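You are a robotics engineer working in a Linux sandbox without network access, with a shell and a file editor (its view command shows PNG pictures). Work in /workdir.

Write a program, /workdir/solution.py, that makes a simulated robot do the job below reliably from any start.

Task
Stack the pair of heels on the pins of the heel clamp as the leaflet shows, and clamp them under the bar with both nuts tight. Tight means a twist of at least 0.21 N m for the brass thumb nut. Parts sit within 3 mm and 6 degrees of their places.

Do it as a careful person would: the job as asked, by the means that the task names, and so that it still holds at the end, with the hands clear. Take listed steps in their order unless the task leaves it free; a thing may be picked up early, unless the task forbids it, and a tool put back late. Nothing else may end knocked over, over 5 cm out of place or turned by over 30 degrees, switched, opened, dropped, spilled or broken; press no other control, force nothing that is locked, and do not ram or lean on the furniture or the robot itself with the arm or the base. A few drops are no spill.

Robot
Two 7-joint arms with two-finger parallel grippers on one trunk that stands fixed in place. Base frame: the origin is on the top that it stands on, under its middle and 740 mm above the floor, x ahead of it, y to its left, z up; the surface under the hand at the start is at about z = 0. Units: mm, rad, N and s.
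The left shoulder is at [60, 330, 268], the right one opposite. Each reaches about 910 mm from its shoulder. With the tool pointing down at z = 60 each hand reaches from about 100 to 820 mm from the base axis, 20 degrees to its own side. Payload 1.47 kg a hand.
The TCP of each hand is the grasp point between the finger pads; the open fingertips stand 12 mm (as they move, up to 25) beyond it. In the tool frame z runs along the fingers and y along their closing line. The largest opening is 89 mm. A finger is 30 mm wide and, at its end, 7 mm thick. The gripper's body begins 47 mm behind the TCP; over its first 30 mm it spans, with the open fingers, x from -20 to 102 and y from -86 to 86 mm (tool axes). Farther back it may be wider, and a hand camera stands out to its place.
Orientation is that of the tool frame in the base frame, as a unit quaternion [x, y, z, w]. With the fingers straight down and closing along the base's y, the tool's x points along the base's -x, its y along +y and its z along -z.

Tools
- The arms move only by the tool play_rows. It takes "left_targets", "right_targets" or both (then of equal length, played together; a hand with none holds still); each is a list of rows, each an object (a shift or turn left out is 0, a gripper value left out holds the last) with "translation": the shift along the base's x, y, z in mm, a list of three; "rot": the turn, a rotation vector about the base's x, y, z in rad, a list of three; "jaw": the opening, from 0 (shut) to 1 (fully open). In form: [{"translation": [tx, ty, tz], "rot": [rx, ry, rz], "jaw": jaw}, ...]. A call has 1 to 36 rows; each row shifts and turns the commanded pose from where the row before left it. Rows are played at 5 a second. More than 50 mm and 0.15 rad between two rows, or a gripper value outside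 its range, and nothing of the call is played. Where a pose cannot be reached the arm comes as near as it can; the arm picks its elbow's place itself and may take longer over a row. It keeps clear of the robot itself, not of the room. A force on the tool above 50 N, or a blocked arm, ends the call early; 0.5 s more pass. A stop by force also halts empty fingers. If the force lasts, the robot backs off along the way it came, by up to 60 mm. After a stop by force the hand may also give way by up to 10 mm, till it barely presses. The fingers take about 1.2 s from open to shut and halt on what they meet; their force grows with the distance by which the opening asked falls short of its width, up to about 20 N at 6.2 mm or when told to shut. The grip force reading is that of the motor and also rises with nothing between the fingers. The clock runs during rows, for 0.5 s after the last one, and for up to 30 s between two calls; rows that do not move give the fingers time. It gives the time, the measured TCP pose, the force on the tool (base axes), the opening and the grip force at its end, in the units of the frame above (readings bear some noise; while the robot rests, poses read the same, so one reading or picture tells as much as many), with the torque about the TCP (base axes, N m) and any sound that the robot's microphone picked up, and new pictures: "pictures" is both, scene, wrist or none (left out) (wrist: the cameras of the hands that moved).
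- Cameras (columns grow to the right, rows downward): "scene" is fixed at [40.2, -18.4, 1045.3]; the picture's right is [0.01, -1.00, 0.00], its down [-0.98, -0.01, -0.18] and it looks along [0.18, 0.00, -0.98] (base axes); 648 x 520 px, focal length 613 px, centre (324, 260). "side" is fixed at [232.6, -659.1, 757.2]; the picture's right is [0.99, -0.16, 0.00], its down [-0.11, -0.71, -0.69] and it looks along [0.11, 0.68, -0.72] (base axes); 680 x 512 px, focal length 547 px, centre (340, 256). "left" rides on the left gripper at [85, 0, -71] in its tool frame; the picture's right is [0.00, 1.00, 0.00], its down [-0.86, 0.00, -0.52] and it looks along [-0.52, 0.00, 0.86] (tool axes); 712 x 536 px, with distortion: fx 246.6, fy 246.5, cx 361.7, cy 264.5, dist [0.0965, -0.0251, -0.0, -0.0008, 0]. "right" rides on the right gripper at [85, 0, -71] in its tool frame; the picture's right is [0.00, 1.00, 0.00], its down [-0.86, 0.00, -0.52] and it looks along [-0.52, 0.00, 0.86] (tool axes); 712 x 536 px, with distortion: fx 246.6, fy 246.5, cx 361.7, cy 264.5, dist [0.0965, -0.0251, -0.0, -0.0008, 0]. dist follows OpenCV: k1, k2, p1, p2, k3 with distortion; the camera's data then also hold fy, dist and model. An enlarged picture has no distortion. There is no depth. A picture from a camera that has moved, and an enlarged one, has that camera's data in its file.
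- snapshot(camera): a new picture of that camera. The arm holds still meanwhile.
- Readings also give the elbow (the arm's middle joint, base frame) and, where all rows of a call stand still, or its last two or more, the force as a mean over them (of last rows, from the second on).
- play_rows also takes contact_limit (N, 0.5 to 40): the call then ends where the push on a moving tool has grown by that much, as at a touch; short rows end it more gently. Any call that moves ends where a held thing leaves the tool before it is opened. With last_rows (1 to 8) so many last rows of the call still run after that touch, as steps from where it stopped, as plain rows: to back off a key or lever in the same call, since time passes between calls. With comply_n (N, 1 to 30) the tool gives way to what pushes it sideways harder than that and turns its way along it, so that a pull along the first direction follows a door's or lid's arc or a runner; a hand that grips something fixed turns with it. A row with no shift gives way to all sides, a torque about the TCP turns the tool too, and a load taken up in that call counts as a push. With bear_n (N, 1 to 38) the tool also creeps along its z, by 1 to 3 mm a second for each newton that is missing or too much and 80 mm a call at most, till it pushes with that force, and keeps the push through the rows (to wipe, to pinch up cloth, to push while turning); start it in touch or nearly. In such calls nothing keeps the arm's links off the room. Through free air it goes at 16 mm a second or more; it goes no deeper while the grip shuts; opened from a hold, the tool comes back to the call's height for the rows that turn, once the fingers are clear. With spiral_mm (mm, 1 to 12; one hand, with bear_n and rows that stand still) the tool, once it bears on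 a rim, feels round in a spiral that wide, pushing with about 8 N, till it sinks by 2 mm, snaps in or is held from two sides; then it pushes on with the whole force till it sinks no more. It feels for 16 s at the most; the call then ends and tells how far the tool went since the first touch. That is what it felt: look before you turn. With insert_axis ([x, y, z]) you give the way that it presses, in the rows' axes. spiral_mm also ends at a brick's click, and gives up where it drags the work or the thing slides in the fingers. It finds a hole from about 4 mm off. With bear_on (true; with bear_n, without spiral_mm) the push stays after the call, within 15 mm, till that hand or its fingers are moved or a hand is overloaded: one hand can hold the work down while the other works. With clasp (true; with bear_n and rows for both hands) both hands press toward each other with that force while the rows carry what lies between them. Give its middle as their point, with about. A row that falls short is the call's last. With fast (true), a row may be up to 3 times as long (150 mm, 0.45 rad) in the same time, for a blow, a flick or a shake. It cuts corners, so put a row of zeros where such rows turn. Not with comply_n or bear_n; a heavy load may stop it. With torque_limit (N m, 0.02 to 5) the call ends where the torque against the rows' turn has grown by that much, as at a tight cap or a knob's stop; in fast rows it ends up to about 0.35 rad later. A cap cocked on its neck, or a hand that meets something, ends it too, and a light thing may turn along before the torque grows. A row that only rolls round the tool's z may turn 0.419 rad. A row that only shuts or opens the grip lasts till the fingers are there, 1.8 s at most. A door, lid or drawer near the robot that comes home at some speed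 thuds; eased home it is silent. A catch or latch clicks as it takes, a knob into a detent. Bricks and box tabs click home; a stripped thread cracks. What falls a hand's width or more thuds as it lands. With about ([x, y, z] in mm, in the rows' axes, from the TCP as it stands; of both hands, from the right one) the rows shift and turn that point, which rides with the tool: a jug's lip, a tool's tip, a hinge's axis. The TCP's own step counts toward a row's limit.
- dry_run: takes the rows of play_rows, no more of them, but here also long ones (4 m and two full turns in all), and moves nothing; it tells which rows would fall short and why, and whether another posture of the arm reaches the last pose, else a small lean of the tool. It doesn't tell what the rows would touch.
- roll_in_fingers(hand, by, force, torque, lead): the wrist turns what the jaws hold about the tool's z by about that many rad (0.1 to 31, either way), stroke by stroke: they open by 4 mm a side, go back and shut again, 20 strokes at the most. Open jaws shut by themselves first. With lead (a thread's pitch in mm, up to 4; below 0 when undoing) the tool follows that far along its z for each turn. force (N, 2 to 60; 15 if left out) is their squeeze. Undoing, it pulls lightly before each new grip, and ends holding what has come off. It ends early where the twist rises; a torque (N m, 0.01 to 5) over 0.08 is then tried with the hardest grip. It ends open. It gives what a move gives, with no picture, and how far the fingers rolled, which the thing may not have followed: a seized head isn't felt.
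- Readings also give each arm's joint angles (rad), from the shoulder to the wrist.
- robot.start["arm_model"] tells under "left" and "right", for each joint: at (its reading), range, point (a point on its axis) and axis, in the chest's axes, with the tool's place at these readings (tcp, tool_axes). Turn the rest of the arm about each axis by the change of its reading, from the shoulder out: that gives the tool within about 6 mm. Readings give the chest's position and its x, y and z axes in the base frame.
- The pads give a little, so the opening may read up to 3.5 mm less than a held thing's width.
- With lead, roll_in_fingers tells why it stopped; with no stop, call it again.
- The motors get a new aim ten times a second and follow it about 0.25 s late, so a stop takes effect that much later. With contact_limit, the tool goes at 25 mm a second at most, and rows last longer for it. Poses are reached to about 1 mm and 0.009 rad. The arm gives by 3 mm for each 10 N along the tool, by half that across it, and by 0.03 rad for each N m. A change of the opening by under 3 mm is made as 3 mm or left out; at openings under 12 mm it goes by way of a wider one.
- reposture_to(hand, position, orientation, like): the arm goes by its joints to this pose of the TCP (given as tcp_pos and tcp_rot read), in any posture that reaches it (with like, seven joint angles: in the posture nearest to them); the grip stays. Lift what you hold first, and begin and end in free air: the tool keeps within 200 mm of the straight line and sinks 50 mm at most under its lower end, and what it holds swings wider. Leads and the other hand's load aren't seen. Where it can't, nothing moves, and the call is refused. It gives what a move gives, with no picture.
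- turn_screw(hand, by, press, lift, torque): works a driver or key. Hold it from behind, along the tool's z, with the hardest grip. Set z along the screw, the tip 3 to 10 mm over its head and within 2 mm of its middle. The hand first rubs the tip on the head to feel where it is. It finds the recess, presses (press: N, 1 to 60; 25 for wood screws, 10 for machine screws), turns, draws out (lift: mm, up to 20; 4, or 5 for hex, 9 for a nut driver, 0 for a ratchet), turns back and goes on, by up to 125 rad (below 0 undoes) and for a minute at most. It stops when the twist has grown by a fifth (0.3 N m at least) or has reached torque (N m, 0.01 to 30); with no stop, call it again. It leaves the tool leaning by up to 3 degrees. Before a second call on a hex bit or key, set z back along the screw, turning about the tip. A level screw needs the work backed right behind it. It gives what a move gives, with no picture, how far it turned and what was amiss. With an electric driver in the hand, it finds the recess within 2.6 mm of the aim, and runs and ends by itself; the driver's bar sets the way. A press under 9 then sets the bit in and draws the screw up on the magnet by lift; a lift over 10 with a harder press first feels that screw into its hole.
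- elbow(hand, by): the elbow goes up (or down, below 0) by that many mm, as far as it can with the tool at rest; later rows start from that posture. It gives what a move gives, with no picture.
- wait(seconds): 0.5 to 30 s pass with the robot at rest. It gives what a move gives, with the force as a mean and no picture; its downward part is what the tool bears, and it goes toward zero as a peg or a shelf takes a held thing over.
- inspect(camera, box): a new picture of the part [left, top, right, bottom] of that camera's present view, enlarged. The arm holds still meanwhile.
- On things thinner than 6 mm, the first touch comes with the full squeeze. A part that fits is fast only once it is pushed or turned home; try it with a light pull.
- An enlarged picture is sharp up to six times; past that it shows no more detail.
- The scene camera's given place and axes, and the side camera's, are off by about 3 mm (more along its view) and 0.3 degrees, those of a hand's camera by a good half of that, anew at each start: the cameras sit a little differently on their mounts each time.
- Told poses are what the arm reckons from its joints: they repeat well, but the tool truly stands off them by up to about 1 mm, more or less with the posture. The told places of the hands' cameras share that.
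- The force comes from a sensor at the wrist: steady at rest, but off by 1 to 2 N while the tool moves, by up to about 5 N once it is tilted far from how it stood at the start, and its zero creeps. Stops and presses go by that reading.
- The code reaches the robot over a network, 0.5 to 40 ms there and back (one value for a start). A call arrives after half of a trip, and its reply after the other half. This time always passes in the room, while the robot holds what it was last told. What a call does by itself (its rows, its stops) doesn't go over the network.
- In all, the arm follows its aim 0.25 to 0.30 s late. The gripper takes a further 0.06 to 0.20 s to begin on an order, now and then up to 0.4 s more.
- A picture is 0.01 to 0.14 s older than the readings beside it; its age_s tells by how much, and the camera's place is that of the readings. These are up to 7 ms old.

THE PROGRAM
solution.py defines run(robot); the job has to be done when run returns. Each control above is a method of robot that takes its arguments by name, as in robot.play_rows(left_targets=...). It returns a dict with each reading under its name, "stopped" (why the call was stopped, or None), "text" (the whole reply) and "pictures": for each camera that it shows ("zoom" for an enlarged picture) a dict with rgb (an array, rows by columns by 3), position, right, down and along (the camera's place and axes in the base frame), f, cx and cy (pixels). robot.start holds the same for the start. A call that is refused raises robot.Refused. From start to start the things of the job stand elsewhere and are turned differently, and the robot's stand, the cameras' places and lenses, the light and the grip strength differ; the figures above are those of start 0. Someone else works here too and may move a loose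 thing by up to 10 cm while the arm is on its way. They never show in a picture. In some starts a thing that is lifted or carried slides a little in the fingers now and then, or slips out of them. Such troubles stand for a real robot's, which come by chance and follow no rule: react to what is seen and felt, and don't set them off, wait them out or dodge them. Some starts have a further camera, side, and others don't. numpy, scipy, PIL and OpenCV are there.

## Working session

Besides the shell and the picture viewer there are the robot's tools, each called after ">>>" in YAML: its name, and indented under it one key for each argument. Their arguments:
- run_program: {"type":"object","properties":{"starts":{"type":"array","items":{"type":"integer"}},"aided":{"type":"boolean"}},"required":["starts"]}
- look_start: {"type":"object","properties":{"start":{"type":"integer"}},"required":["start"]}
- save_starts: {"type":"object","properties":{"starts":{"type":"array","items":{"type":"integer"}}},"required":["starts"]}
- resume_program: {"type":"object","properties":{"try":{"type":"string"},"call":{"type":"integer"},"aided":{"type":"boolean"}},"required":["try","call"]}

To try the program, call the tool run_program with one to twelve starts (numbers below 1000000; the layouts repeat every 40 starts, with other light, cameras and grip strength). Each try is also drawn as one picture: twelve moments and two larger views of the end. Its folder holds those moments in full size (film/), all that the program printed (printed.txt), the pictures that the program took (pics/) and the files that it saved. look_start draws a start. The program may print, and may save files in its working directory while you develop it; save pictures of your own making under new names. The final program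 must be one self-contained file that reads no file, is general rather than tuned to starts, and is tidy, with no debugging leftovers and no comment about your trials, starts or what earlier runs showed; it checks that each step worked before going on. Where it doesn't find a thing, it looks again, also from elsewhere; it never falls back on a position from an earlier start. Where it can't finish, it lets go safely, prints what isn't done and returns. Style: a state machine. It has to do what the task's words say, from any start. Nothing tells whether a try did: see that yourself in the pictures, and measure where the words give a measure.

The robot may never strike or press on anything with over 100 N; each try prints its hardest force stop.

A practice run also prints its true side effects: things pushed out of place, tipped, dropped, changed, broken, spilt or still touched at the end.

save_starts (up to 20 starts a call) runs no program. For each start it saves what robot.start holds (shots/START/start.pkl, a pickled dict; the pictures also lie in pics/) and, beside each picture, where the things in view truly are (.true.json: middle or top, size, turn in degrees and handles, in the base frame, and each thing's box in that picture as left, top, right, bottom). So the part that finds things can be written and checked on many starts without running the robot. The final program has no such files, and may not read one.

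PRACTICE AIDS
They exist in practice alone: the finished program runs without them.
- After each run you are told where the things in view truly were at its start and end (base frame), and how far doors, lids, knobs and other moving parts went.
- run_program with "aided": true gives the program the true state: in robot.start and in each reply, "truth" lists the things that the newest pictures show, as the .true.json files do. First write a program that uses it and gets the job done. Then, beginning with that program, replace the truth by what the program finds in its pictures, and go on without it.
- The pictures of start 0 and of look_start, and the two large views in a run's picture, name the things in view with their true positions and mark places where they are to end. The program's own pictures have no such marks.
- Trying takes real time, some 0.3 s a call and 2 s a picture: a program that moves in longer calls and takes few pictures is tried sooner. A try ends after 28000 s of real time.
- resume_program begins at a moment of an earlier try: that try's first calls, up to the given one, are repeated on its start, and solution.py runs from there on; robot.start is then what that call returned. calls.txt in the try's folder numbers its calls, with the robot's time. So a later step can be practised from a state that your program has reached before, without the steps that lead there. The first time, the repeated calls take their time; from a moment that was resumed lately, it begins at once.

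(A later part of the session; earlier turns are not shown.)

>>> run_program:
  starts: [204,211,214,219,225,206,207,208,215,223,231,238]

```text
start 204: the program ran to its end; ended at 983 s after 597 calls; force stops 0; side effects: none; picture: runs/030_start204/film.png
truly, at the start (base frame, mm): heel clamp middle [197.0, -286.0, 32.0], turned 100.0 degrees; wide heel lift middle [206.0, -86.0, 12.0], turned -83.0 degrees; wide heel lift middle [377.0, 36.0, 12.0], turned 153.0 degrees; medium heel lift middle [405.0, -63.0, 12.0], turned -3.0 degrees; medium heel lift middle [293.0, 6.0, 12.0], turned -98.0 degrees; narrow heel lift middle [308.0, -89.0, 12.0], turned -16.0 degrees; narrow heel lift middle [172.0, 11.0, 12.0], turned 90.0 degrees; rubber heel tip middle [106.0, -495.0, 4.0], turned 127.0 degrees; rubber heel tip middle [284.0, -479.0, 12.0], turned -160.0 degrees; clamp bar middle [321.0, -587.0, 13.0], turned -177.0 degrees; brass thumb nut middle [347.0, -515.0, 17.0], turned -94.0 degrees; brass thumb nut middle [401.0, -493.0, 17.0], turned -90.0 degrees; lift board middle [293.0, -40.0, 4.0], turned -90.0 degrees; heel leaflet middle [543.0, -290.0, 133.0], turned -90.0 degrees; yellow cloth middle [357.0, -779.0, 16.0], its own corners [[312.0, -783.0, 19.0], [338.0, -894.0, 1.0], [311.0, -731.0, 11.0], [391.0, -708.0, 5.0]], 23% lying open; clamp parts board middle [293.0, -530.0, 4.0], turned -90.0 degrees
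truly, at the end (base frame, mm): heel clamp middle [198.0, -287.0, 32.0], turned 100.0 degrees; wide heel lift middle [202.0, -331.0, 18.0], turned 100.0 degrees; wide heel lift middle [187.0, -244.0, 18.0], turned 100.0 degrees; medium heel lift middle [203.0, -331.0, 26.0], turned 99.0 degrees; medium heel lift middle [188.0, -244.0, 26.0], turned 100.0 degrees; narrow heel lift middle [204.0, -331.0, 34.0], turned 100.0 degrees; narrow heel lift middle [190.0, -244.0, 34.0], turned 100.0 degrees; rubber heel tip middle [205.0, -330.0, 42.0], turned 99.0 degrees; rubber heel tip middle [191.0, -244.0, 42.0], turned 100.0 degrees; clamp bar middle [199.0, -287.0, 51.0], turned -80.0 degrees; brass thumb nut middle [215.0, -390.0, 65.0], turned -26.0 degrees; brass thumb nut middle [180.0, -183.0, 65.0], turned -15.0 degrees; heel leaflet middle [543.0, -290.0, 133.0], turned -90.0 degrees
A nut is tight, with a twist of 0.36 N m.
A nut is tight, with a twist of 0.34 N m.
The heels are stacked and clamped.

start 211: the program ran to its end; ended at 938 s after 560 calls; force stops 0; side effects: none; picture: runs/030_start211/film.png
truly, at the start (base frame, mm): heel clamp middle [246.0, -173.0, 32.0], turned -6.0 degrees; wide heel lift middle [165.0, -57.0, 12.0], turned 99.0 degrees; wide heel lift middle [376.0, 63.0, 12.0], turned -78.0 degrees; medium heel lift middle [381.0, -36.0, 12.0], turned -95.0 degrees; medium heel lift middle [293.0, 56.0, 12.0], turned -98.0 degrees; narrow heel lift middle [302.0, -54.0, 12.0], turned 161.0 degrees; narrow heel lift middle [178.0, 67.0, 12.0], turned -89.0 degrees; rubber heel tip middle [156.0, -396.0, 9.0], turned 48.0 degrees; rubber heel tip middle [255.0, -434.0, 12.0], turned -100.0 degrees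; clamp bar middle [205.0, -555.0, 13.0], turned -163.0 degrees; brass thumb nut middle [379.0, -398.0, 9.0], turned 26.0 degrees; brass thumb nut middle [387.0, -488.0, 17.0], turned -179.0 degrees; lift board middle [293.0, 10.0, 4.0], turned -90.0 degrees; heel leaflet middle [543.0, -279.0, 133.0], turned -89.0 degrees; clamp parts board middle [287.0, -483.0, 4.0], turned -89.0 degrees; yellow cloth middle [356.0, -729.0, 16.0], its own corners [[312.0, -733.0, 19.0], [338.0, -844.0, 1.0], [311.0, -681.0, 11.0], [391.0, -658.0, 5.0]], 23% lying open
truly, at the end (base frame, mm): heel clamp middle [245.0, -173.0, 32.0], turned -6.0 degrees; wide heel lift middle [290.0, -175.0, 18.0], turned -6.0 degrees; wide heel lift middle [203.0, -165.0, 18.0], turned -6.0 degrees; medium heel lift middle [202.0, -167.0, 26.0], turned -6.0 degrees; medium heel lift middle [290.0, -176.0, 26.0], turned -6.0 degrees; narrow heel lift middle [202.0, -168.0, 34.0], turned -7.0 degrees; narrow heel lift middle [289.0, -178.0, 34.0], turned -6.0 degrees; rubber heel tip middle [201.0, -169.0, 42.0], turned -7.0 degrees; rubber heel tip middle [289.0, -179.0, 42.0], turned -7.0 degrees; clamp bar middle [246.0, -173.0, 51.0], turned 174.0 degrees; brass thumb nut middle [350.0, -185.0, 65.0], turned 8.0 degrees; brass thumb nut middle [141.0, -162.0, 65.0], turned 148.0 degrees; heel leaflet middle [543.0, -279.0, 133.0], turned -89.0 degrees
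Setback: something is in the fingers' way at the medium lift.
Setback: the medium lift is not where it was.
Setback: the rubber tip does not lie as it seemed to.
Setback: the bar does not lie as it seemed to.
Setback: something is in the fingers' way at the thumb nut.
A nut is tight, with a twist of 0.33 N m.
A nut is tight, with a twist of 0.35 N m.
The heels are stacked and clamped.

start 214: the program ran to its end; ended at 1051 s after 727 calls; force stops 0; side effects: none; picture: runs/030_start214/film.png
truly, at the start (base frame, mm): heel clamp middle [204.0, -195.0, 32.0], turned -174.0 degrees; wide heel lift middle [147.0, -1.0, 11.0], turned 52.0 degrees; wide heel lift middle [400.0, 74.0, 12.0], turned 85.0 degrees; medium heel lift middle [367.0, 1.0, 12.0], turned -103.0 degrees; medium heel lift middle [292.0, 103.0, 12.0], turned -106.0 degrees; narrow heel lift middle [285.0, 31.0, 12.0], turned -91.0 degrees; narrow heel lift middle [172.0, 159.0, 12.0], turned -102.0 degrees; rubber heel tip middle [160.0, -302.0, 4.0], turned -168.0 degrees; rubber heel tip middle [266.0, -405.0, 12.0], turned -95.0 degrees; clamp bar middle [223.0, -486.0, 13.0], turned -171.0 degrees; brass thumb nut middle [335.0, -386.0, 17.0], turned -159.0 degrees; brass thumb nut middle [387.0, -473.0, 17.0], turned 62.0 degrees; heel leaflet middle [544.0, -191.0, 133.0], turned -92.0 degrees; clamp parts board middle [288.0, -443.0, 4.0], turned -90.0 degrees; yellow cloth middle [356.0, -679.0, 16.0], its own corners [[312.0, -683.0, 19.0], [338.0, -794.0, 1.0], [311.0, -631.0, 11.0], [391.0, -608.0, 5.0]], 23% lying open; lift board middle [286.0, 58.0, 4.0], turned -98.0 degrees
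truly, at the end (base frame, mm): heel clamp middle [203.0, -195.0, 32.0], turned -174.0 degrees; wide heel lift middle [160.0, -203.0, 18.0], turned -174.0 degrees; wide heel lift middle [247.0, -194.0, 18.0], turned -174.0 degrees; medium heel lift middle [248.0, -194.0, 26.0], turned -174.0 degrees; medium heel lift middle [160.0, -202.0, 26.0], turned -174.0 degrees; narrow heel lift middle [160.0, -200.0, 34.0], turned -174.0 degrees; narrow heel lift middle [248.0, -192.0, 34.0], turned -175.0 degrees; rubber heel tip middle [160.0, -199.0, 42.0], turned -174.0 degrees; rubber heel tip middle [248.0, -191.0, 42.0], turned -175.0 degrees; clamp bar middle [204.0, -194.0, 51.0], turned 6.0 degrees; brass thumb nut middle [308.0, -185.0, 65.0], turned -177.0 degrees; brass thumb nut middle [99.0, -205.0, 65.0], turned -49.0 degrees
A nut is tight, with a twist of 0.36 N m.
A nut is tight, with a twist of 0.38 N m.
The heels are stacked and clamped.

start 219: the program ran to its end; ended at 942 s after 562 calls; force stops 0; side effects: none; picture: runs/030_start219/film.png
truly, at the start (base frame, mm): heel clamp middle [286.0, -209.0, 32.0], turned -3.0 degrees; wide heel lift middle [221.0, -75.0, 12.0], turned 111.0 degrees; wide heel lift middle [405.0, 37.0, 12.0], turned 118.0 degrees; medium heel lift middle [390.0, -49.0, 12.0], turned -93.0 degrees; medium heel lift middle [300.0, 40.0, 12.0], turned -96.0 degrees; narrow heel lift middle [301.0, -52.0, 12.0], turned -85.0 degrees; narrow heel lift middle [210.0, 38.0, 12.0], turned -81.0 degrees; rubber heel tip middle [95.0, -428.0, 4.0], turned -158.0 degrees; rubber heel tip middle [271.0, -443.0, 12.0], turned -95.0 degrees; clamp bar middle [359.0, -522.0, 13.0], turned 10.0 degrees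; brass thumb nut middle [401.0, -384.0, 14.0], turned -7.0 degrees; brass thumb nut middle [401.0, -443.0, 17.0], turned -90.0 degrees; lift board middle [301.0, -6.0, 4.0], turned -88.0 degrees; heel leaflet middle [543.0, -240.0, 133.0], turned -90.0 degrees; clamp parts board middle [293.0, -480.0, 4.0], turned -90.0 degrees; yellow cloth middle [357.0, -729.0, 16.0], its own corners [[312.0, -733.0, 19.0], [338.0, -844.0, 1.0], [311.0, -681.0, 11.0], [391.0, -658.0, 5.0]], 23% lying open
truly, at the end (base frame, mm): heel clamp middle [286.0, -209.0, 32.0], turned -3.0 degrees; wide heel lift middle [243.0, -203.0, 18.0], turned -3.0 degrees; wide heel lift middle [331.0, -208.0, 18.0], turned -3.0 degrees; medium heel lift middle [243.0, -205.0, 26.0], turned -3.0 degrees; medium heel lift middle [331.0, -209.0, 26.0], turned -3.0 degrees; narrow heel lift middle [242.0, -206.0, 34.0], turned -2.0 degrees; narrow heel lift middle [330.0, -211.0, 34.0], turned -3.0 degrees; rubber heel tip middle [242.0, -207.0, 42.0], turned -3.0 degrees; rubber heel tip middle [330.0, -211.0, 42.0], turned -2.0 degrees; clamp bar middle [287.0, -209.0, 51.0], turned -3.0 degrees; brass thumb nut middle [181.0, -204.0, 65.0], turned -89.0 degrees; brass thumb nut middle [391.0, -214.0, 65.0], turned -89.0 degrees; heel leaflet middle [543.0, -240.0, 133.0], turned -90.0 degrees
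Setback: the medium lift is not where it was.
Setback: the thumb nut has shifted in the fingers.
A nut is tight, with a twist of 0.35 N m.
A nut is tight, with a twist of 0.34 N m.
The heels are stacked and clamped.

start 225: the program ran to its end; ended at 883 s after 522 calls; force stops 0; side effects: none; picture: runs/030_start225/film.png
truly, at the start (base frame, mm): heel clamp middle [252.0, -205.0, 32.0], turned -41.0 degrees; wide heel lift middle [154.0, 43.0, 9.0], turned 37.0 degrees; wide heel lift middle [383.0, 106.0, 12.0], turned -87.0 degrees; medium heel lift middle [381.0, 14.0, 12.0], turned -95.0 degrees; medium heel lift middle [293.0, 106.0, 12.0], turned -98.0 degrees; narrow heel lift middle [305.0, -5.0, 12.0], turned 133.0 degrees; narrow heel lift middle [193.0, 142.0, 12.0], turned -91.0 degrees; rubber heel tip middle [154.0, -409.0, 10.0], turned 3.0 degrees; rubber heel tip middle [271.0, -393.0, 12.0], turned -95.0 degrees; clamp bar middle [412.0, -491.0, 13.0], turned 17.0 degrees; brass thumb nut middle [414.0, -356.0, 17.0], turned 3.0 degrees; brass thumb nut middle [196.0, -489.0, 17.0], turned 36.0 degrees; heel leaflet middle [543.0, -190.0, 133.0], turned -90.0 degrees; clamp parts board middle [293.0, -430.0, 4.0], turned -90.0 degrees; lift board middle [293.0, 60.0, 4.0], turned -90.0 degrees; yellow cloth middle [356.0, -679.0, 16.0], its own corners [[312.0, -683.0, 19.0], [338.0, -794.0, 1.0], [311.0, -631.0, 11.0], [391.0, -608.0, 5.0]], 23% lying open
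truly, at the end (base frame, mm): heel clamp middle [252.0, -205.0, 32.0], turned -41.0 degrees; wide heel lift middle [287.0, -230.0, 18.0], turned -41.0 degrees; wide heel lift middle [221.0, -174.0, 18.0], turned -41.0 degrees; medium heel lift middle [220.0, -175.0, 26.0], turned -41.0 degrees; medium heel lift middle [286.0, -232.0, 26.0], turned -40.0 degrees; narrow heel lift middle [219.0, -176.0, 34.0], turned -41.0 degrees; narrow heel lift middle [286.0, -233.0, 34.0], turned -41.0 degrees; rubber heel tip middle [218.0, -176.0, 42.0], turned -41.0 degrees; rubber heel tip middle [284.0, -234.0, 42.0], turned -41.0 degrees; clamp bar middle [252.0, -205.0, 51.0], turned 140.0 degrees; brass thumb nut middle [331.0, -273.0, 65.0], turned -8.0 degrees; brass thumb nut middle [172.0, -137.0, 65.0], turned 30.0 degrees
Setback: the fingers missed the medium lift.
Setback: the medium lift is not where it was.
Setback: something is in the fingers' way at the rubber tip.
Setback: no hand can take up a rubber tip as it seems to lie.
Setback: the thumb nut has shifted in the fingers.
A nut is tight, with a twist of 0.41 N m.
A nut is tight, with a twist of 0.41 N m.
The heels are stacked and clamped.

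start 206: the program ran to its end; ended at 902 s after 506 calls; force stops 0; side effects: none; picture: runs/030_start206/film.png
truly, at the start (base frame, mm): heel clamp middle [210.0, 107.0, 32.0], turned 6.0 degrees; wide heel lift middle [190.0, 280.0, 12.0], turned -169.0 degrees; wide heel lift middle [391.0, 399.0, 12.0], turned -87.0 degrees; medium heel lift middle [389.0, 307.0, 12.0], turned -95.0 degrees; medium heel lift middle [268.0, 383.0, 12.0], turned -5.0 degrees; narrow heel lift middle [300.0, 308.0, 12.0], turned -87.0 degrees; narrow heel lift middle [174.0, 419.0, 11.0], turned -77.0 degrees; rubber heel tip middle [84.0, -84.0, 4.0], turned 38.0 degrees; rubber heel tip middle [288.0, -89.0, 12.0], turned -48.0 degrees; clamp bar middle [212.0, -184.0, 13.0], turned -179.0 degrees; brass thumb nut middle [420.0, -215.0, 9.0], turned 23.0 degrees; brass thumb nut middle [403.0, -159.0, 17.0], turned -100.0 degrees; heel leaflet middle [542.0, 104.0, 133.0], turned -89.0 degrees; lift board middle [301.0, 353.0, 4.0], turned -90.0 degrees; clamp parts board middle [293.0, -130.0, 4.0], turned -90.0 degrees
truly, at the end (base frame, mm): heel clamp middle [210.0, 106.0, 32.0], turned 6.0 degrees; wide heel lift middle [166.0, 105.0, 18.0], turned 6.0 degrees; wide heel lift middle [253.0, 114.0, 18.0], turned 7.0 degrees; medium heel lift middle [166.0, 103.0, 26.0], turned 6.0 degrees; medium heel lift middle [253.0, 113.0, 26.0], turned 7.0 degrees; narrow heel lift middle [253.0, 112.0, 34.0], turned 6.0 degrees; narrow heel lift middle [166.0, 102.0, 34.0], turned -174.0 degrees; rubber heel tip middle [253.0, 111.0, 42.0], turned 6.0 degrees; rubber heel tip middle [166.0, 101.0, 42.0], turned 6.0 degrees; clamp bar middle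 [210.0, 106.0, 51.0], turned -174.0 degrees; brass thumb nut middle [314.0, 118.0, 65.0], turned -41.0 degrees; brass thumb nut middle [105.0, 95.0, 65.0], turned -152.0 degrees
Setback: the left arm was stopped on its way (stopped (left hand): the held thing left the tool; the commanded pose is now the measured one).
Setback: something is in the fingers' way at the thumb nut.
A nut is tight, with a twist of 0.39 N m.
A nut is tight, with a twist of 0.35 N m.
The heels are stacked and clamped.

start 207: the program ran to its end; ended at 868 s after 480 calls; force stops 0; side effects: none; picture: runs/030_start207/film.png
truly, at the start (base frame, mm): heel clamp middle [251.0, -1.0, 32.0], turned 62.0 degrees; wide heel lift middle [207.0, 214.0, 12.0], turned -88.0 degrees; wide heel lift middle [390.0, 290.0, 12.0], turned -92.0 degrees; medium heel lift middle [392.0, 216.0, 12.0], turned 94.0 degrees; medium heel lift middle [301.0, 298.0, 12.0], turned -103.0 degrees; narrow heel lift middle [289.0, 220.0, 12.0], turned -96.0 degrees; narrow heel lift middle [212.0, 306.0, 12.0], turned -88.0 degrees; rubber heel tip middle [147.0, -182.0, 9.0], turned -148.0 degrees; rubber heel tip middle [197.0, -281.0, 12.0], turned 165.0 degrees; clamp bar middle [373.0, -325.0, 5.0], turned 2.0 degrees; brass thumb nut middle [412.0, -186.0, 17.0], turned -87.0 degrees; brass thumb nut middle [380.0, -258.0, 17.0], turned -30.0 degrees; heel leaflet middle [543.0, 10.0, 133.0], turned -90.0 degrees; clamp parts board middle [293.0, -230.0, 4.0], turned -90.0 degrees; lift board middle [297.0, 252.0, 4.0], turned -95.0 degrees
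truly, at the end (base frame, mm): heel clamp middle [251.0, -2.0, 32.0], turned 62.0 degrees; wide heel lift middle [269.0, 39.0, 18.0], turned 62.0 degrees; wide heel lift middle [227.0, -39.0, 18.0], turned 62.0 degrees; medium heel lift middle [228.0, -39.0, 26.0], turned 62.0 degrees; medium heel lift middle [270.0, 38.0, 26.0], turned 62.0 degrees; narrow heel lift middle [271.0, 37.0, 34.0], turned 62.0 degrees; narrow heel lift middle [229.0, -40.0, 34.0], turned 63.0 degrees; rubber heel tip middle [230.0, -40.0, 42.0], turned 62.0 degrees; rubber heel tip middle [271.0, 37.0, 42.0], turned 62.0 degrees; clamp bar middle [250.0, -2.0, 51.0], turned -118.0 degrees; brass thumb nut middle [300.0, 91.0, 65.0], turned -52.0 degrees; brass thumb nut middle [201.0, -94.0, 65.0], turned 8.0 degrees
A nut is tight, with a twist of 0.35 N m.
A nut is tight, with a twist of 0.36 N m.
The heels are stacked and clamped.

start 208: the program ran to its end; ended at 1050 s after 664 calls; force stops 0; side effects: none; picture: runs/030_start208/film.png
truly, at the start (base frame, mm): heel clamp middle [200.0, -179.0, 32.0], turned -171.0 degrees; wide heel lift middle [166.0, -32.0, 12.0], turned -69.0 degrees; wide heel lift middle [382.0, 56.0, 12.0], turned -87.0 degrees; medium heel lift middle [381.0, -36.0, 12.0], turned -95.0 degrees; medium heel lift middle [293.0, 56.0, 12.0], turned -98.0 degrees; narrow heel lift middle [292.0, -36.0, 12.0], turned -87.0 degrees; narrow heel lift middle [200.0, 74.0, 12.0], turned 142.0 degrees; rubber heel tip middle [149.0, -415.0, 9.0], turned 160.0 degrees; rubber heel tip middle [274.0, -416.0, 12.0], turned -89.0 degrees; clamp bar middle [196.0, -526.0, 13.0], turned -3.0 degrees; brass thumb nut middle [343.0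, -397.0, 12.0], turned -122.0 degrees; brass thumb nut middle [269.0, -472.0, 17.0], turned -81.0 degrees; heel leaflet middle [550.0, -255.0, 133.0], turned -90.0 degrees; lift board middle [293.0, 10.0, 4.0], turned -90.0 degrees; yellow cloth middle [357.0, -729.0, 16.0], its own corners [[312.0, -733.0, 19.0], [338.0, -844.0, 1.0], [311.0, -681.0, 11.0], [391.0, -658.0, 5.0]], 23% lying open; clamp parts board middle [293.0, -480.0, 4.0], turned -90.0 degrees
truly, at the end (base frame, mm): heel clamp middle [200.0, -179.0, 32.0], turned -171.0 degrees; wide heel lift middle [244.0, -175.0, 18.0], turned -171.0 degrees; wide heel lift middle [157.0, -189.0, 18.0], turned -171.0 degrees; medium heel lift middle [157.0, -188.0, 26.0], turned -171.0 degrees; medium heel lift middle [244.0, -174.0, 26.0], turned -171.0 degrees; narrow heel lift middle [157.0, -187.0, 34.0], turned -171.0 degrees; narrow heel lift middle [244.0, -173.0, 34.0], turned -171.0 degrees; rubber heel tip middle [157.0, -185.0, 42.0], turned -171.0 degrees; rubber heel tip middle [244.0, -172.0, 42.0], turned -171.0 degrees; clamp bar middle [199.0, -179.0, 51.0], turned 9.0 degrees; brass thumb nut middle [96.0, -195.0, 65.0], turned -13.0 degrees; brass thumb nut middle [303.0, -162.0, 65.0], turned -135.0 degrees; heel leaflet middle [550.0, -255.0, 133.0], turned -90.0 degrees
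Setback: the wide lift is not where it was.
Setback: the left hand did not get where it should (stopped in row 7 (left hand): the held thing left the tool; the commanded pose is now the measured one).
A nut is tight, with a twist of 0.35 N m.
A nut is tight, with a twist of 0.36 N m.
The heels are stacked and clamped.

start 215: the program ran to its end; ended at 1096 s after 742 calls; force stops 0; side effects: none; picture: runs/030_start215/film.png
truly, at the start (base frame, mm): heel clamp middle [256.0, -210.0, 32.0], turned -156.0 degrees; wide heel lift middle [220.0, 15.0, 12.0], turned -83.0 degrees; wide heel lift middle [395.0, 108.0, 12.0], turned -87.0 degrees; medium heel lift middle [375.0, 15.0, 12.0], turned 2.0 degrees; medium heel lift middle [306.0, 107.0, 12.0], turned -98.0 degrees; narrow heel lift middle [305.0, 15.0, 12.0], turned -87.0 degrees; narrow heel lift middle [216.0, 107.0, 12.0], turned -83.0 degrees; rubber heel tip middle [211.0, -359.0, 12.0], turned 108.0 degrees; rubber heel tip middle [288.0, -406.0, 12.0], turned 0.0 degrees; clamp bar middle [404.0, -494.0, 13.0], turned 176.0 degrees; brass thumb nut middle [343.0, -403.0, 17.0], turned 95.0 degrees; brass thumb nut middle [401.0, -393.0, 17.0], turned -90.0 degrees; heel leaflet middle [543.0, -190.0, 133.0], turned -90.0 degrees; lift board middle [306.0, 61.0, 4.0], turned -90.0 degrees; yellow cloth middle [356.0, -679.0, 16.0], its own corners [[312.0, -683.0, 19.0], [338.0, -794.0, 1.0], [311.0, -631.0, 11.0], [391.0, -608.0, 5.0]], 23% lying open; clamp parts board middle [293.0, -430.0, 4.0], turned -90.0 degrees
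truly, at the end (base frame, mm): heel clamp middle [256.0, -210.0, 32.0], turned -156.0 degrees; wide heel lift middle [217.0, -232.0, 18.0], turned -156.0 degrees; wide heel lift middle [297.0, -196.0, 18.0], turned -156.0 degrees; medium heel lift middle [216.0, -230.0, 26.0], turned -157.0 degrees; medium heel lift middle [297.0, -195.0, 26.0], turned -156.0 degrees; narrow heel lift middle [216.0, -229.0, 34.0], turned -156.0 degrees; narrow heel lift middle [296.0, -194.0, 34.0], turned -156.0 degrees; rubber heel tip middle [296.0, -192.0, 42.0], turned -156.0 degrees; rubber heel tip middle [216.0, -228.0, 42.0], turned -156.0 degrees; clamp bar middle [256.0, -210.0, 51.0], turned -156.0 degrees; brass thumb nut middle [352.0, -168.0, 65.0], turned -4.0 degrees; brass thumb nut middle [160.0, -252.0, 65.0], turned 133.0 degrees
Setback: the rubber tip is not where it was.
A nut is tight, with a twist of 0.36 N m.
A nut is tight, with a twist of 0.33 N m.
The heels are stacked and clamped.

start 223: the program ran to its end; ended at 925 s after 524 calls; force stops 0; side effects: none; picture: runs/030_start223/film.png
truly, at the start (base frame, mm): heel clamp middle [214.0, 81.0, 32.0], turned 173.0 degrees; wide heel lift middle [207.0, 214.0, 12.0], turned -83.0 degrees; wide heel lift middle [412.0, 299.0, 12.0], turned 17.0 degrees; medium heel lift middle [381.0, 214.0, 12.0], turned -95.0 degrees; medium heel lift middle [315.0, 342.0, 12.0], turned -1.0 degrees; narrow heel lift middle [292.0, 214.0, 12.0], turned -87.0 degrees; narrow heel lift middle [222.0, 297.0, 12.0], turned 102.0 degrees; rubber heel tip middle [114.0, -202.0, 4.0], turned 66.0 degrees; rubber heel tip middle [262.0, -233.0, 12.0], turned 18.0 degrees; clamp bar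 middle [298.0, -290.0, 13.0], turned 3.0 degrees; brass thumb nut middle [395.0, -232.0, 17.0], turned 142.0 degrees; brass thumb nut middle [409.0, -156.0, 12.0], turned 161.0 degrees; heel leaflet middle [543.0, 10.0, 133.0], turned -90.0 degrees; lift board middle [293.0, 260.0, 4.0], turned -90.0 degrees; clamp parts board middle [296.0, -246.0, 4.0], turned -87.0 degrees
truly, at the end (base frame, mm): heel clamp middle [214.0, 82.0, 32.0], turned 173.0 degrees; wide heel lift middle [170.0, 84.0, 18.0], turned 172.0 degrees; wide heel lift middle [258.0, 73.0, 18.0], turned 172.0 degrees; medium heel lift middle [171.0, 86.0, 26.0], turned 173.0 degrees; medium heel lift middle [258.0, 74.0, 26.0], turned 173.0 degrees; narrow heel lift middle [258.0, 76.0, 34.0], turned 173.0 degrees; narrow heel lift middle [171.0, 87.0, 34.0], turned 173.0 degrees; rubber heel tip middle [258.0, 77.0, 42.0], turned 173.0 degrees; rubber heel tip middle [171.0, 88.0, 42.0], turned 173.0 degrees; clamp bar middle [215.0, 83.0, 51.0], turned 173.0 degrees; brass thumb nut middle [110.0, 95.0, 65.0], turned 44.0 degrees; brass thumb nut middle [318.0, 69.0, 65.0], turned -166.0 degrees
Setback: the right arm was stopped on its way (stopped (right hand): the held thing left the tool; the commanded pose is now the measured one).
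Setback: there is no clear way for the left arm.
Setback: the thumb nut has shifted in the fingers.
A nut is tight, with a twist of 0.35 N m.
A nut is tight, with a twist of 0.37 N m.
The heels are stacked and clamped.

start 231: the program ran to its end; ended at 942 s after 529 calls; force stops 0; side effects: none; picture: runs/030_start231/film.png
truly, at the start (base frame, mm): heel clamp middle [274.0, -80.0, 32.0], turned 9.0 degrees; wide heel lift middle [200.0, 133.0, 12.0], turned -82.0 degrees; wide heel lift middle [418.0, 226.0, 10.0], turned -149.0 degrees; medium heel lift middle [375.0, 135.0, 12.0], turned -94.0 degrees; medium heel lift middle [285.0, 226.0, 12.0], turned -97.0 degrees; narrow heel lift middle [285.0, 134.0, 12.0], turned -86.0 degrees; narrow heel lift middle [179.0, 214.0, 12.0], turned -173.0 degrees; rubber heel tip middle [150.0, -231.0, 4.0], turned 95.0 degrees; rubber heel tip middle [248.0, -266.0, 12.0], turned 130.0 degrees; clamp bar middle [250.0, -400.0, 13.0], turned -177.0 degrees; brass thumb nut middle [347.0, -321.0, 17.0], turned 99.0 degrees; brass thumb nut middle [324.0, -240.0, 14.0], turned -3.0 degrees; heel leaflet middle [543.0, -90.0, 133.0], turned -90.0 degrees; lift board middle [286.0, 180.0, 4.0], turned -89.0 degrees; clamp parts board middle [293.0, -330.0, 4.0], turned -90.0 degrees
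truly, at the end (base frame, mm): heel clamp middle [274.0, -80.0, 32.0], turned 8.0 degrees; wide heel lift middle [230.0, -83.0, 18.0], turned 8.0 degrees; wide heel lift middle [318.0, -71.0, 18.0], turned 8.0 degrees; medium heel lift middle [230.0, -84.0, 26.0], turned 8.0 degrees; medium heel lift middle [317.0, -72.0, 26.0], turned 8.0 degrees; narrow heel lift middle [318.0, -73.0, 34.0], turned -172.0 degrees; narrow heel lift middle [230.0, -86.0, 34.0], turned 8.0 degrees; rubber heel tip middle [318.0, -74.0, 42.0], turned 8.0 degrees; rubber heel tip middle [231.0, -87.0, 42.0], turned 8.0 degrees; clamp bar middle [275.0, -80.0, 51.0], turned -172.0 degrees; brass thumb nut middle [378.0, -65.0, 65.0], turned 73.0 degrees; brass thumb nut middle [170.0, -95.0, 65.0], turned -16.0 degrees
Setback: the left hand did not get where it should (stopped in row 1 (left hand): the held thing left the tool; the commanded pose is now the measured one).
Setback: the left arm was stopped on its way (stopped (left hand): the held thing left the tool; the commanded pose is now the measured one).
A nut is tight, with a twist of 0.35 N m.
Setback: the left hand did not get where it should (stopped in row 7 (left hand): the held thing left the tool; the commanded pose is now the measured one).
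A nut is tight, with a twist of 0.36 N m.
The heels are stacked and clamped.

start 238: the program ran to its end; ended at 985 s after 579 calls; force stops 0; side effects: none; picture: runs/030_start238/film.png
truly, at the start (base frame, mm): heel clamp middle [261.0, -302.0, 32.0], turned -88.0 degrees; wide heel lift middle [147.0, -164.0, 4.0], turned 63.0 degrees; wide heel lift middle [413.0, 26.0, 12.0], turned -30.0 degrees; medium heel lift middle [378.0, -101.0, 12.0], turned 34.0 degrees; medium heel lift middle [193.0, -50.0, 12.0], turned 171.0 degrees; narrow heel lift middle [298.0, -8.0, 12.0], turned -160.0 degrees; narrow heel lift middle [211.0, 40.0, 12.0], turned -91.0 degrees; rubber heel tip middle [143.0, -463.0, 8.0], turned -92.0 degrees; rubber heel tip middle [271.0, -493.0, 12.0], turned -95.0 degrees; clamp bar middle [349.0, -602.0, 13.0], turned 20.0 degrees; brass thumb nut middle [343.0, -461.0, 17.0], turned 174.0 degrees; brass thumb nut middle [155.0, -572.0, 12.0], turned -124.0 degrees; heel leaflet middle [549.0, -251.0, 133.0], turned -90.0 degrees; lift board middle [293.0, -40.0, 4.0], turned -90.0 degrees; yellow cloth middle [356.0, -779.0, 16.0], its own corners [[312.0, -783.0, 19.0], [338.0, -894.0, 1.0], [311.0, -731.0, 11.0], [391.0, -708.0, 5.0]], 23% lying open; clamp parts board middle [293.0, -530.0, 4.0], turned -90.0 degrees
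truly, at the end (base frame, mm): heel clamp middle [260.0, -302.0, 32.0], turned -88.0 degrees; wide heel lift middle [262.0, -258.0, 18.0], turned -88.0 degrees; wide heel lift middle [265.0, -347.0, 18.0], turned -88.0 degrees; medium heel lift middle [261.0, -258.0, 26.0], turned -88.0 degrees; medium heel lift middle [265.0, -346.0, 26.0], turned -87.0 degrees; narrow heel lift middle [260.0, -258.0, 34.0], turned -87.0 degrees; narrow heel lift middle [263.0, -346.0, 34.0], turned -88.0 degrees; rubber heel tip middle [262.0, -346.0, 42.0], turned -88.0 degrees; rubber heel tip middle [258.0, -258.0, 42.0], turned -87.0 degrees; clamp bar middle [261.0, -303.0, 51.0], turned 92.0 degrees; brass thumb nut middle [256.0, -197.0, 65.0], turned -147.0 degrees; brass thumb nut middle [264.0, -407.0, 65.0], turned -108.0 degrees; heel leaflet middle [549.0, -251.0, 133.0], turned -90.0 degrees
Setback: the narrow lift is not where it was.
Setback: the clamp is not where it was.
Setback: the clamp is not where it was.
A nut is tight, with a twist of 0.34 N m.
Setback: the thumb nut does not lie as it seemed to.
Setback: the right hand did not get where it should (stopped in row 5 (right hand): the held thing left the tool; the commanded pose is now the measured one).
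Setback: the nut does not turn freely (stopped in row 20 (right hand): the torque grew by the amount asked; the commanded pose is now the measured one).
A nut is tight, with a twist of 0.37 N m.
The heels are stacked and clamped.
```

```bash
cd /workdir
cp -r src /tmp/src_030; for s in 206 231; do echo == $s; grep -n -B3 -A14 "held thing left" runs/030_start$s/log.txt | grep -v "^--" | grep "Setback\|fit narrow\|== " | head -24 | cut -c1-170; done
```

```text
== 206
227-== carry c164 t286.2 cpu90 narrow lift 
229:!! Setback the left arm was stopped on its way (stopped (left hand): the held thing left the tool; the commanded pose is now the measured one)
230-== recover c165 t289.9 cpu90 narrow lift 
232-== search c166 t291.9 cpu90 narrow lift 
234-   fit narrow lift v[66] [226.68 213.53   0.03  58.73   0.53] sup0.84 seen1.00 moved[-0.03  0.52 -1.06] 1.2
235-== choose c169 t296.0 cpu92 narrow lift 
236-== examine c169 t296.0 cpu93 narrow lift right grip0.0 cost0.8
241-   fit narrow lift v[67] [226.69 214.27   0.24  58.94   0.24] sup0.76 seen1.00 moved[-0.02  0.82 -0.03] 0.5
243-   fit narrow lift v[68] [226.59 213.96   0.33  58.91   0.23] sup0.77 seen1.00 moved[-0.1  -0.32  0.09] 0.1
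== 231
137:!! Setback the left hand did not get where it should (stopped in row 1 (left hand): the held thing left the tool; the commanded pose is now the measured one)
138-== recover c100 t178.6 cpu69 medium lift 
141-== search c102 t182.2 cpu69 medium lift 
144-== choose c105 t185.2 cpu72 medium lift 
145-== examine c105 t185.2 cpu72 medium lift left grip0.0 cost0.9
151-== grasp c110 t193.9 cpu75 medium lift 
186-== carry c136 t234.0 cpu80 narrow lift 
188:!! Setback the left arm was stopped on its way (stopped (left hand): the held thing left the tool; the commanded pose is now the measured one)
189-== recover c137 t236.8 cpu80 narrow lift 
191-== search c138 t238.8 cpu80 narrow lift 
193-   fit narrow lift v[60] [287.4   65.12  -0.09 -90.61   0.12] sup0.87 seen1.00 moved[-0.22 -0.23 -1.47] 2.4
194-== choose c141 t240.1 cpu83 narrow lift 
195-== examine c141 t240.1 cpu83 narrow lift left grip0.0 cost0.7
198-   fit narrow lift v[61] [286.34  64.87   0.22 -90.63   0.41] sup0.77 seen1.00 moved[-1.11 -0.19  0.15] 0.3
200-   fit narrow lift v[62] [286.53  65.52  -0.32 -90.94   1.01] sup0.71 seen1.00 moved[ 0.19  0.66 -0.54] 1.3
201-== grasp c146 t249.0 cpu85 narrow lift 
546:!! Setback the left hand did not get where it should (stopped in row 7 (left hand): the held thing left the tool; the commanded pose is now the measured one)
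547-== recover c381 t706.0 cpu202 thumb nut 
550-== search c383 t708.9 cpu202 thumb nut 
554-== choose c386 t711.6 cpu207 thumb nut 
555-== examine c386 t711.6 cpu207 thumb nut left grip0.0 cost0.3
```

```bash
cd /workdir; ls; wc -l src/*.py
```

```text
build.sh
dev
pics
runs
shots
solution.py
src
start0
view
    91 src/a_base.py
    82 src/b_solid.py
   298 src/c_arm.py
   266 src/d_vision.py
   172 src/e_things.py
   202 src/f_arms.py
    59 src/g_find.py
   210 src/h_grips.py
   242 src/i_bench.py
   442 src/j_job.py
     4 src/z_run.py
  2068 total
```

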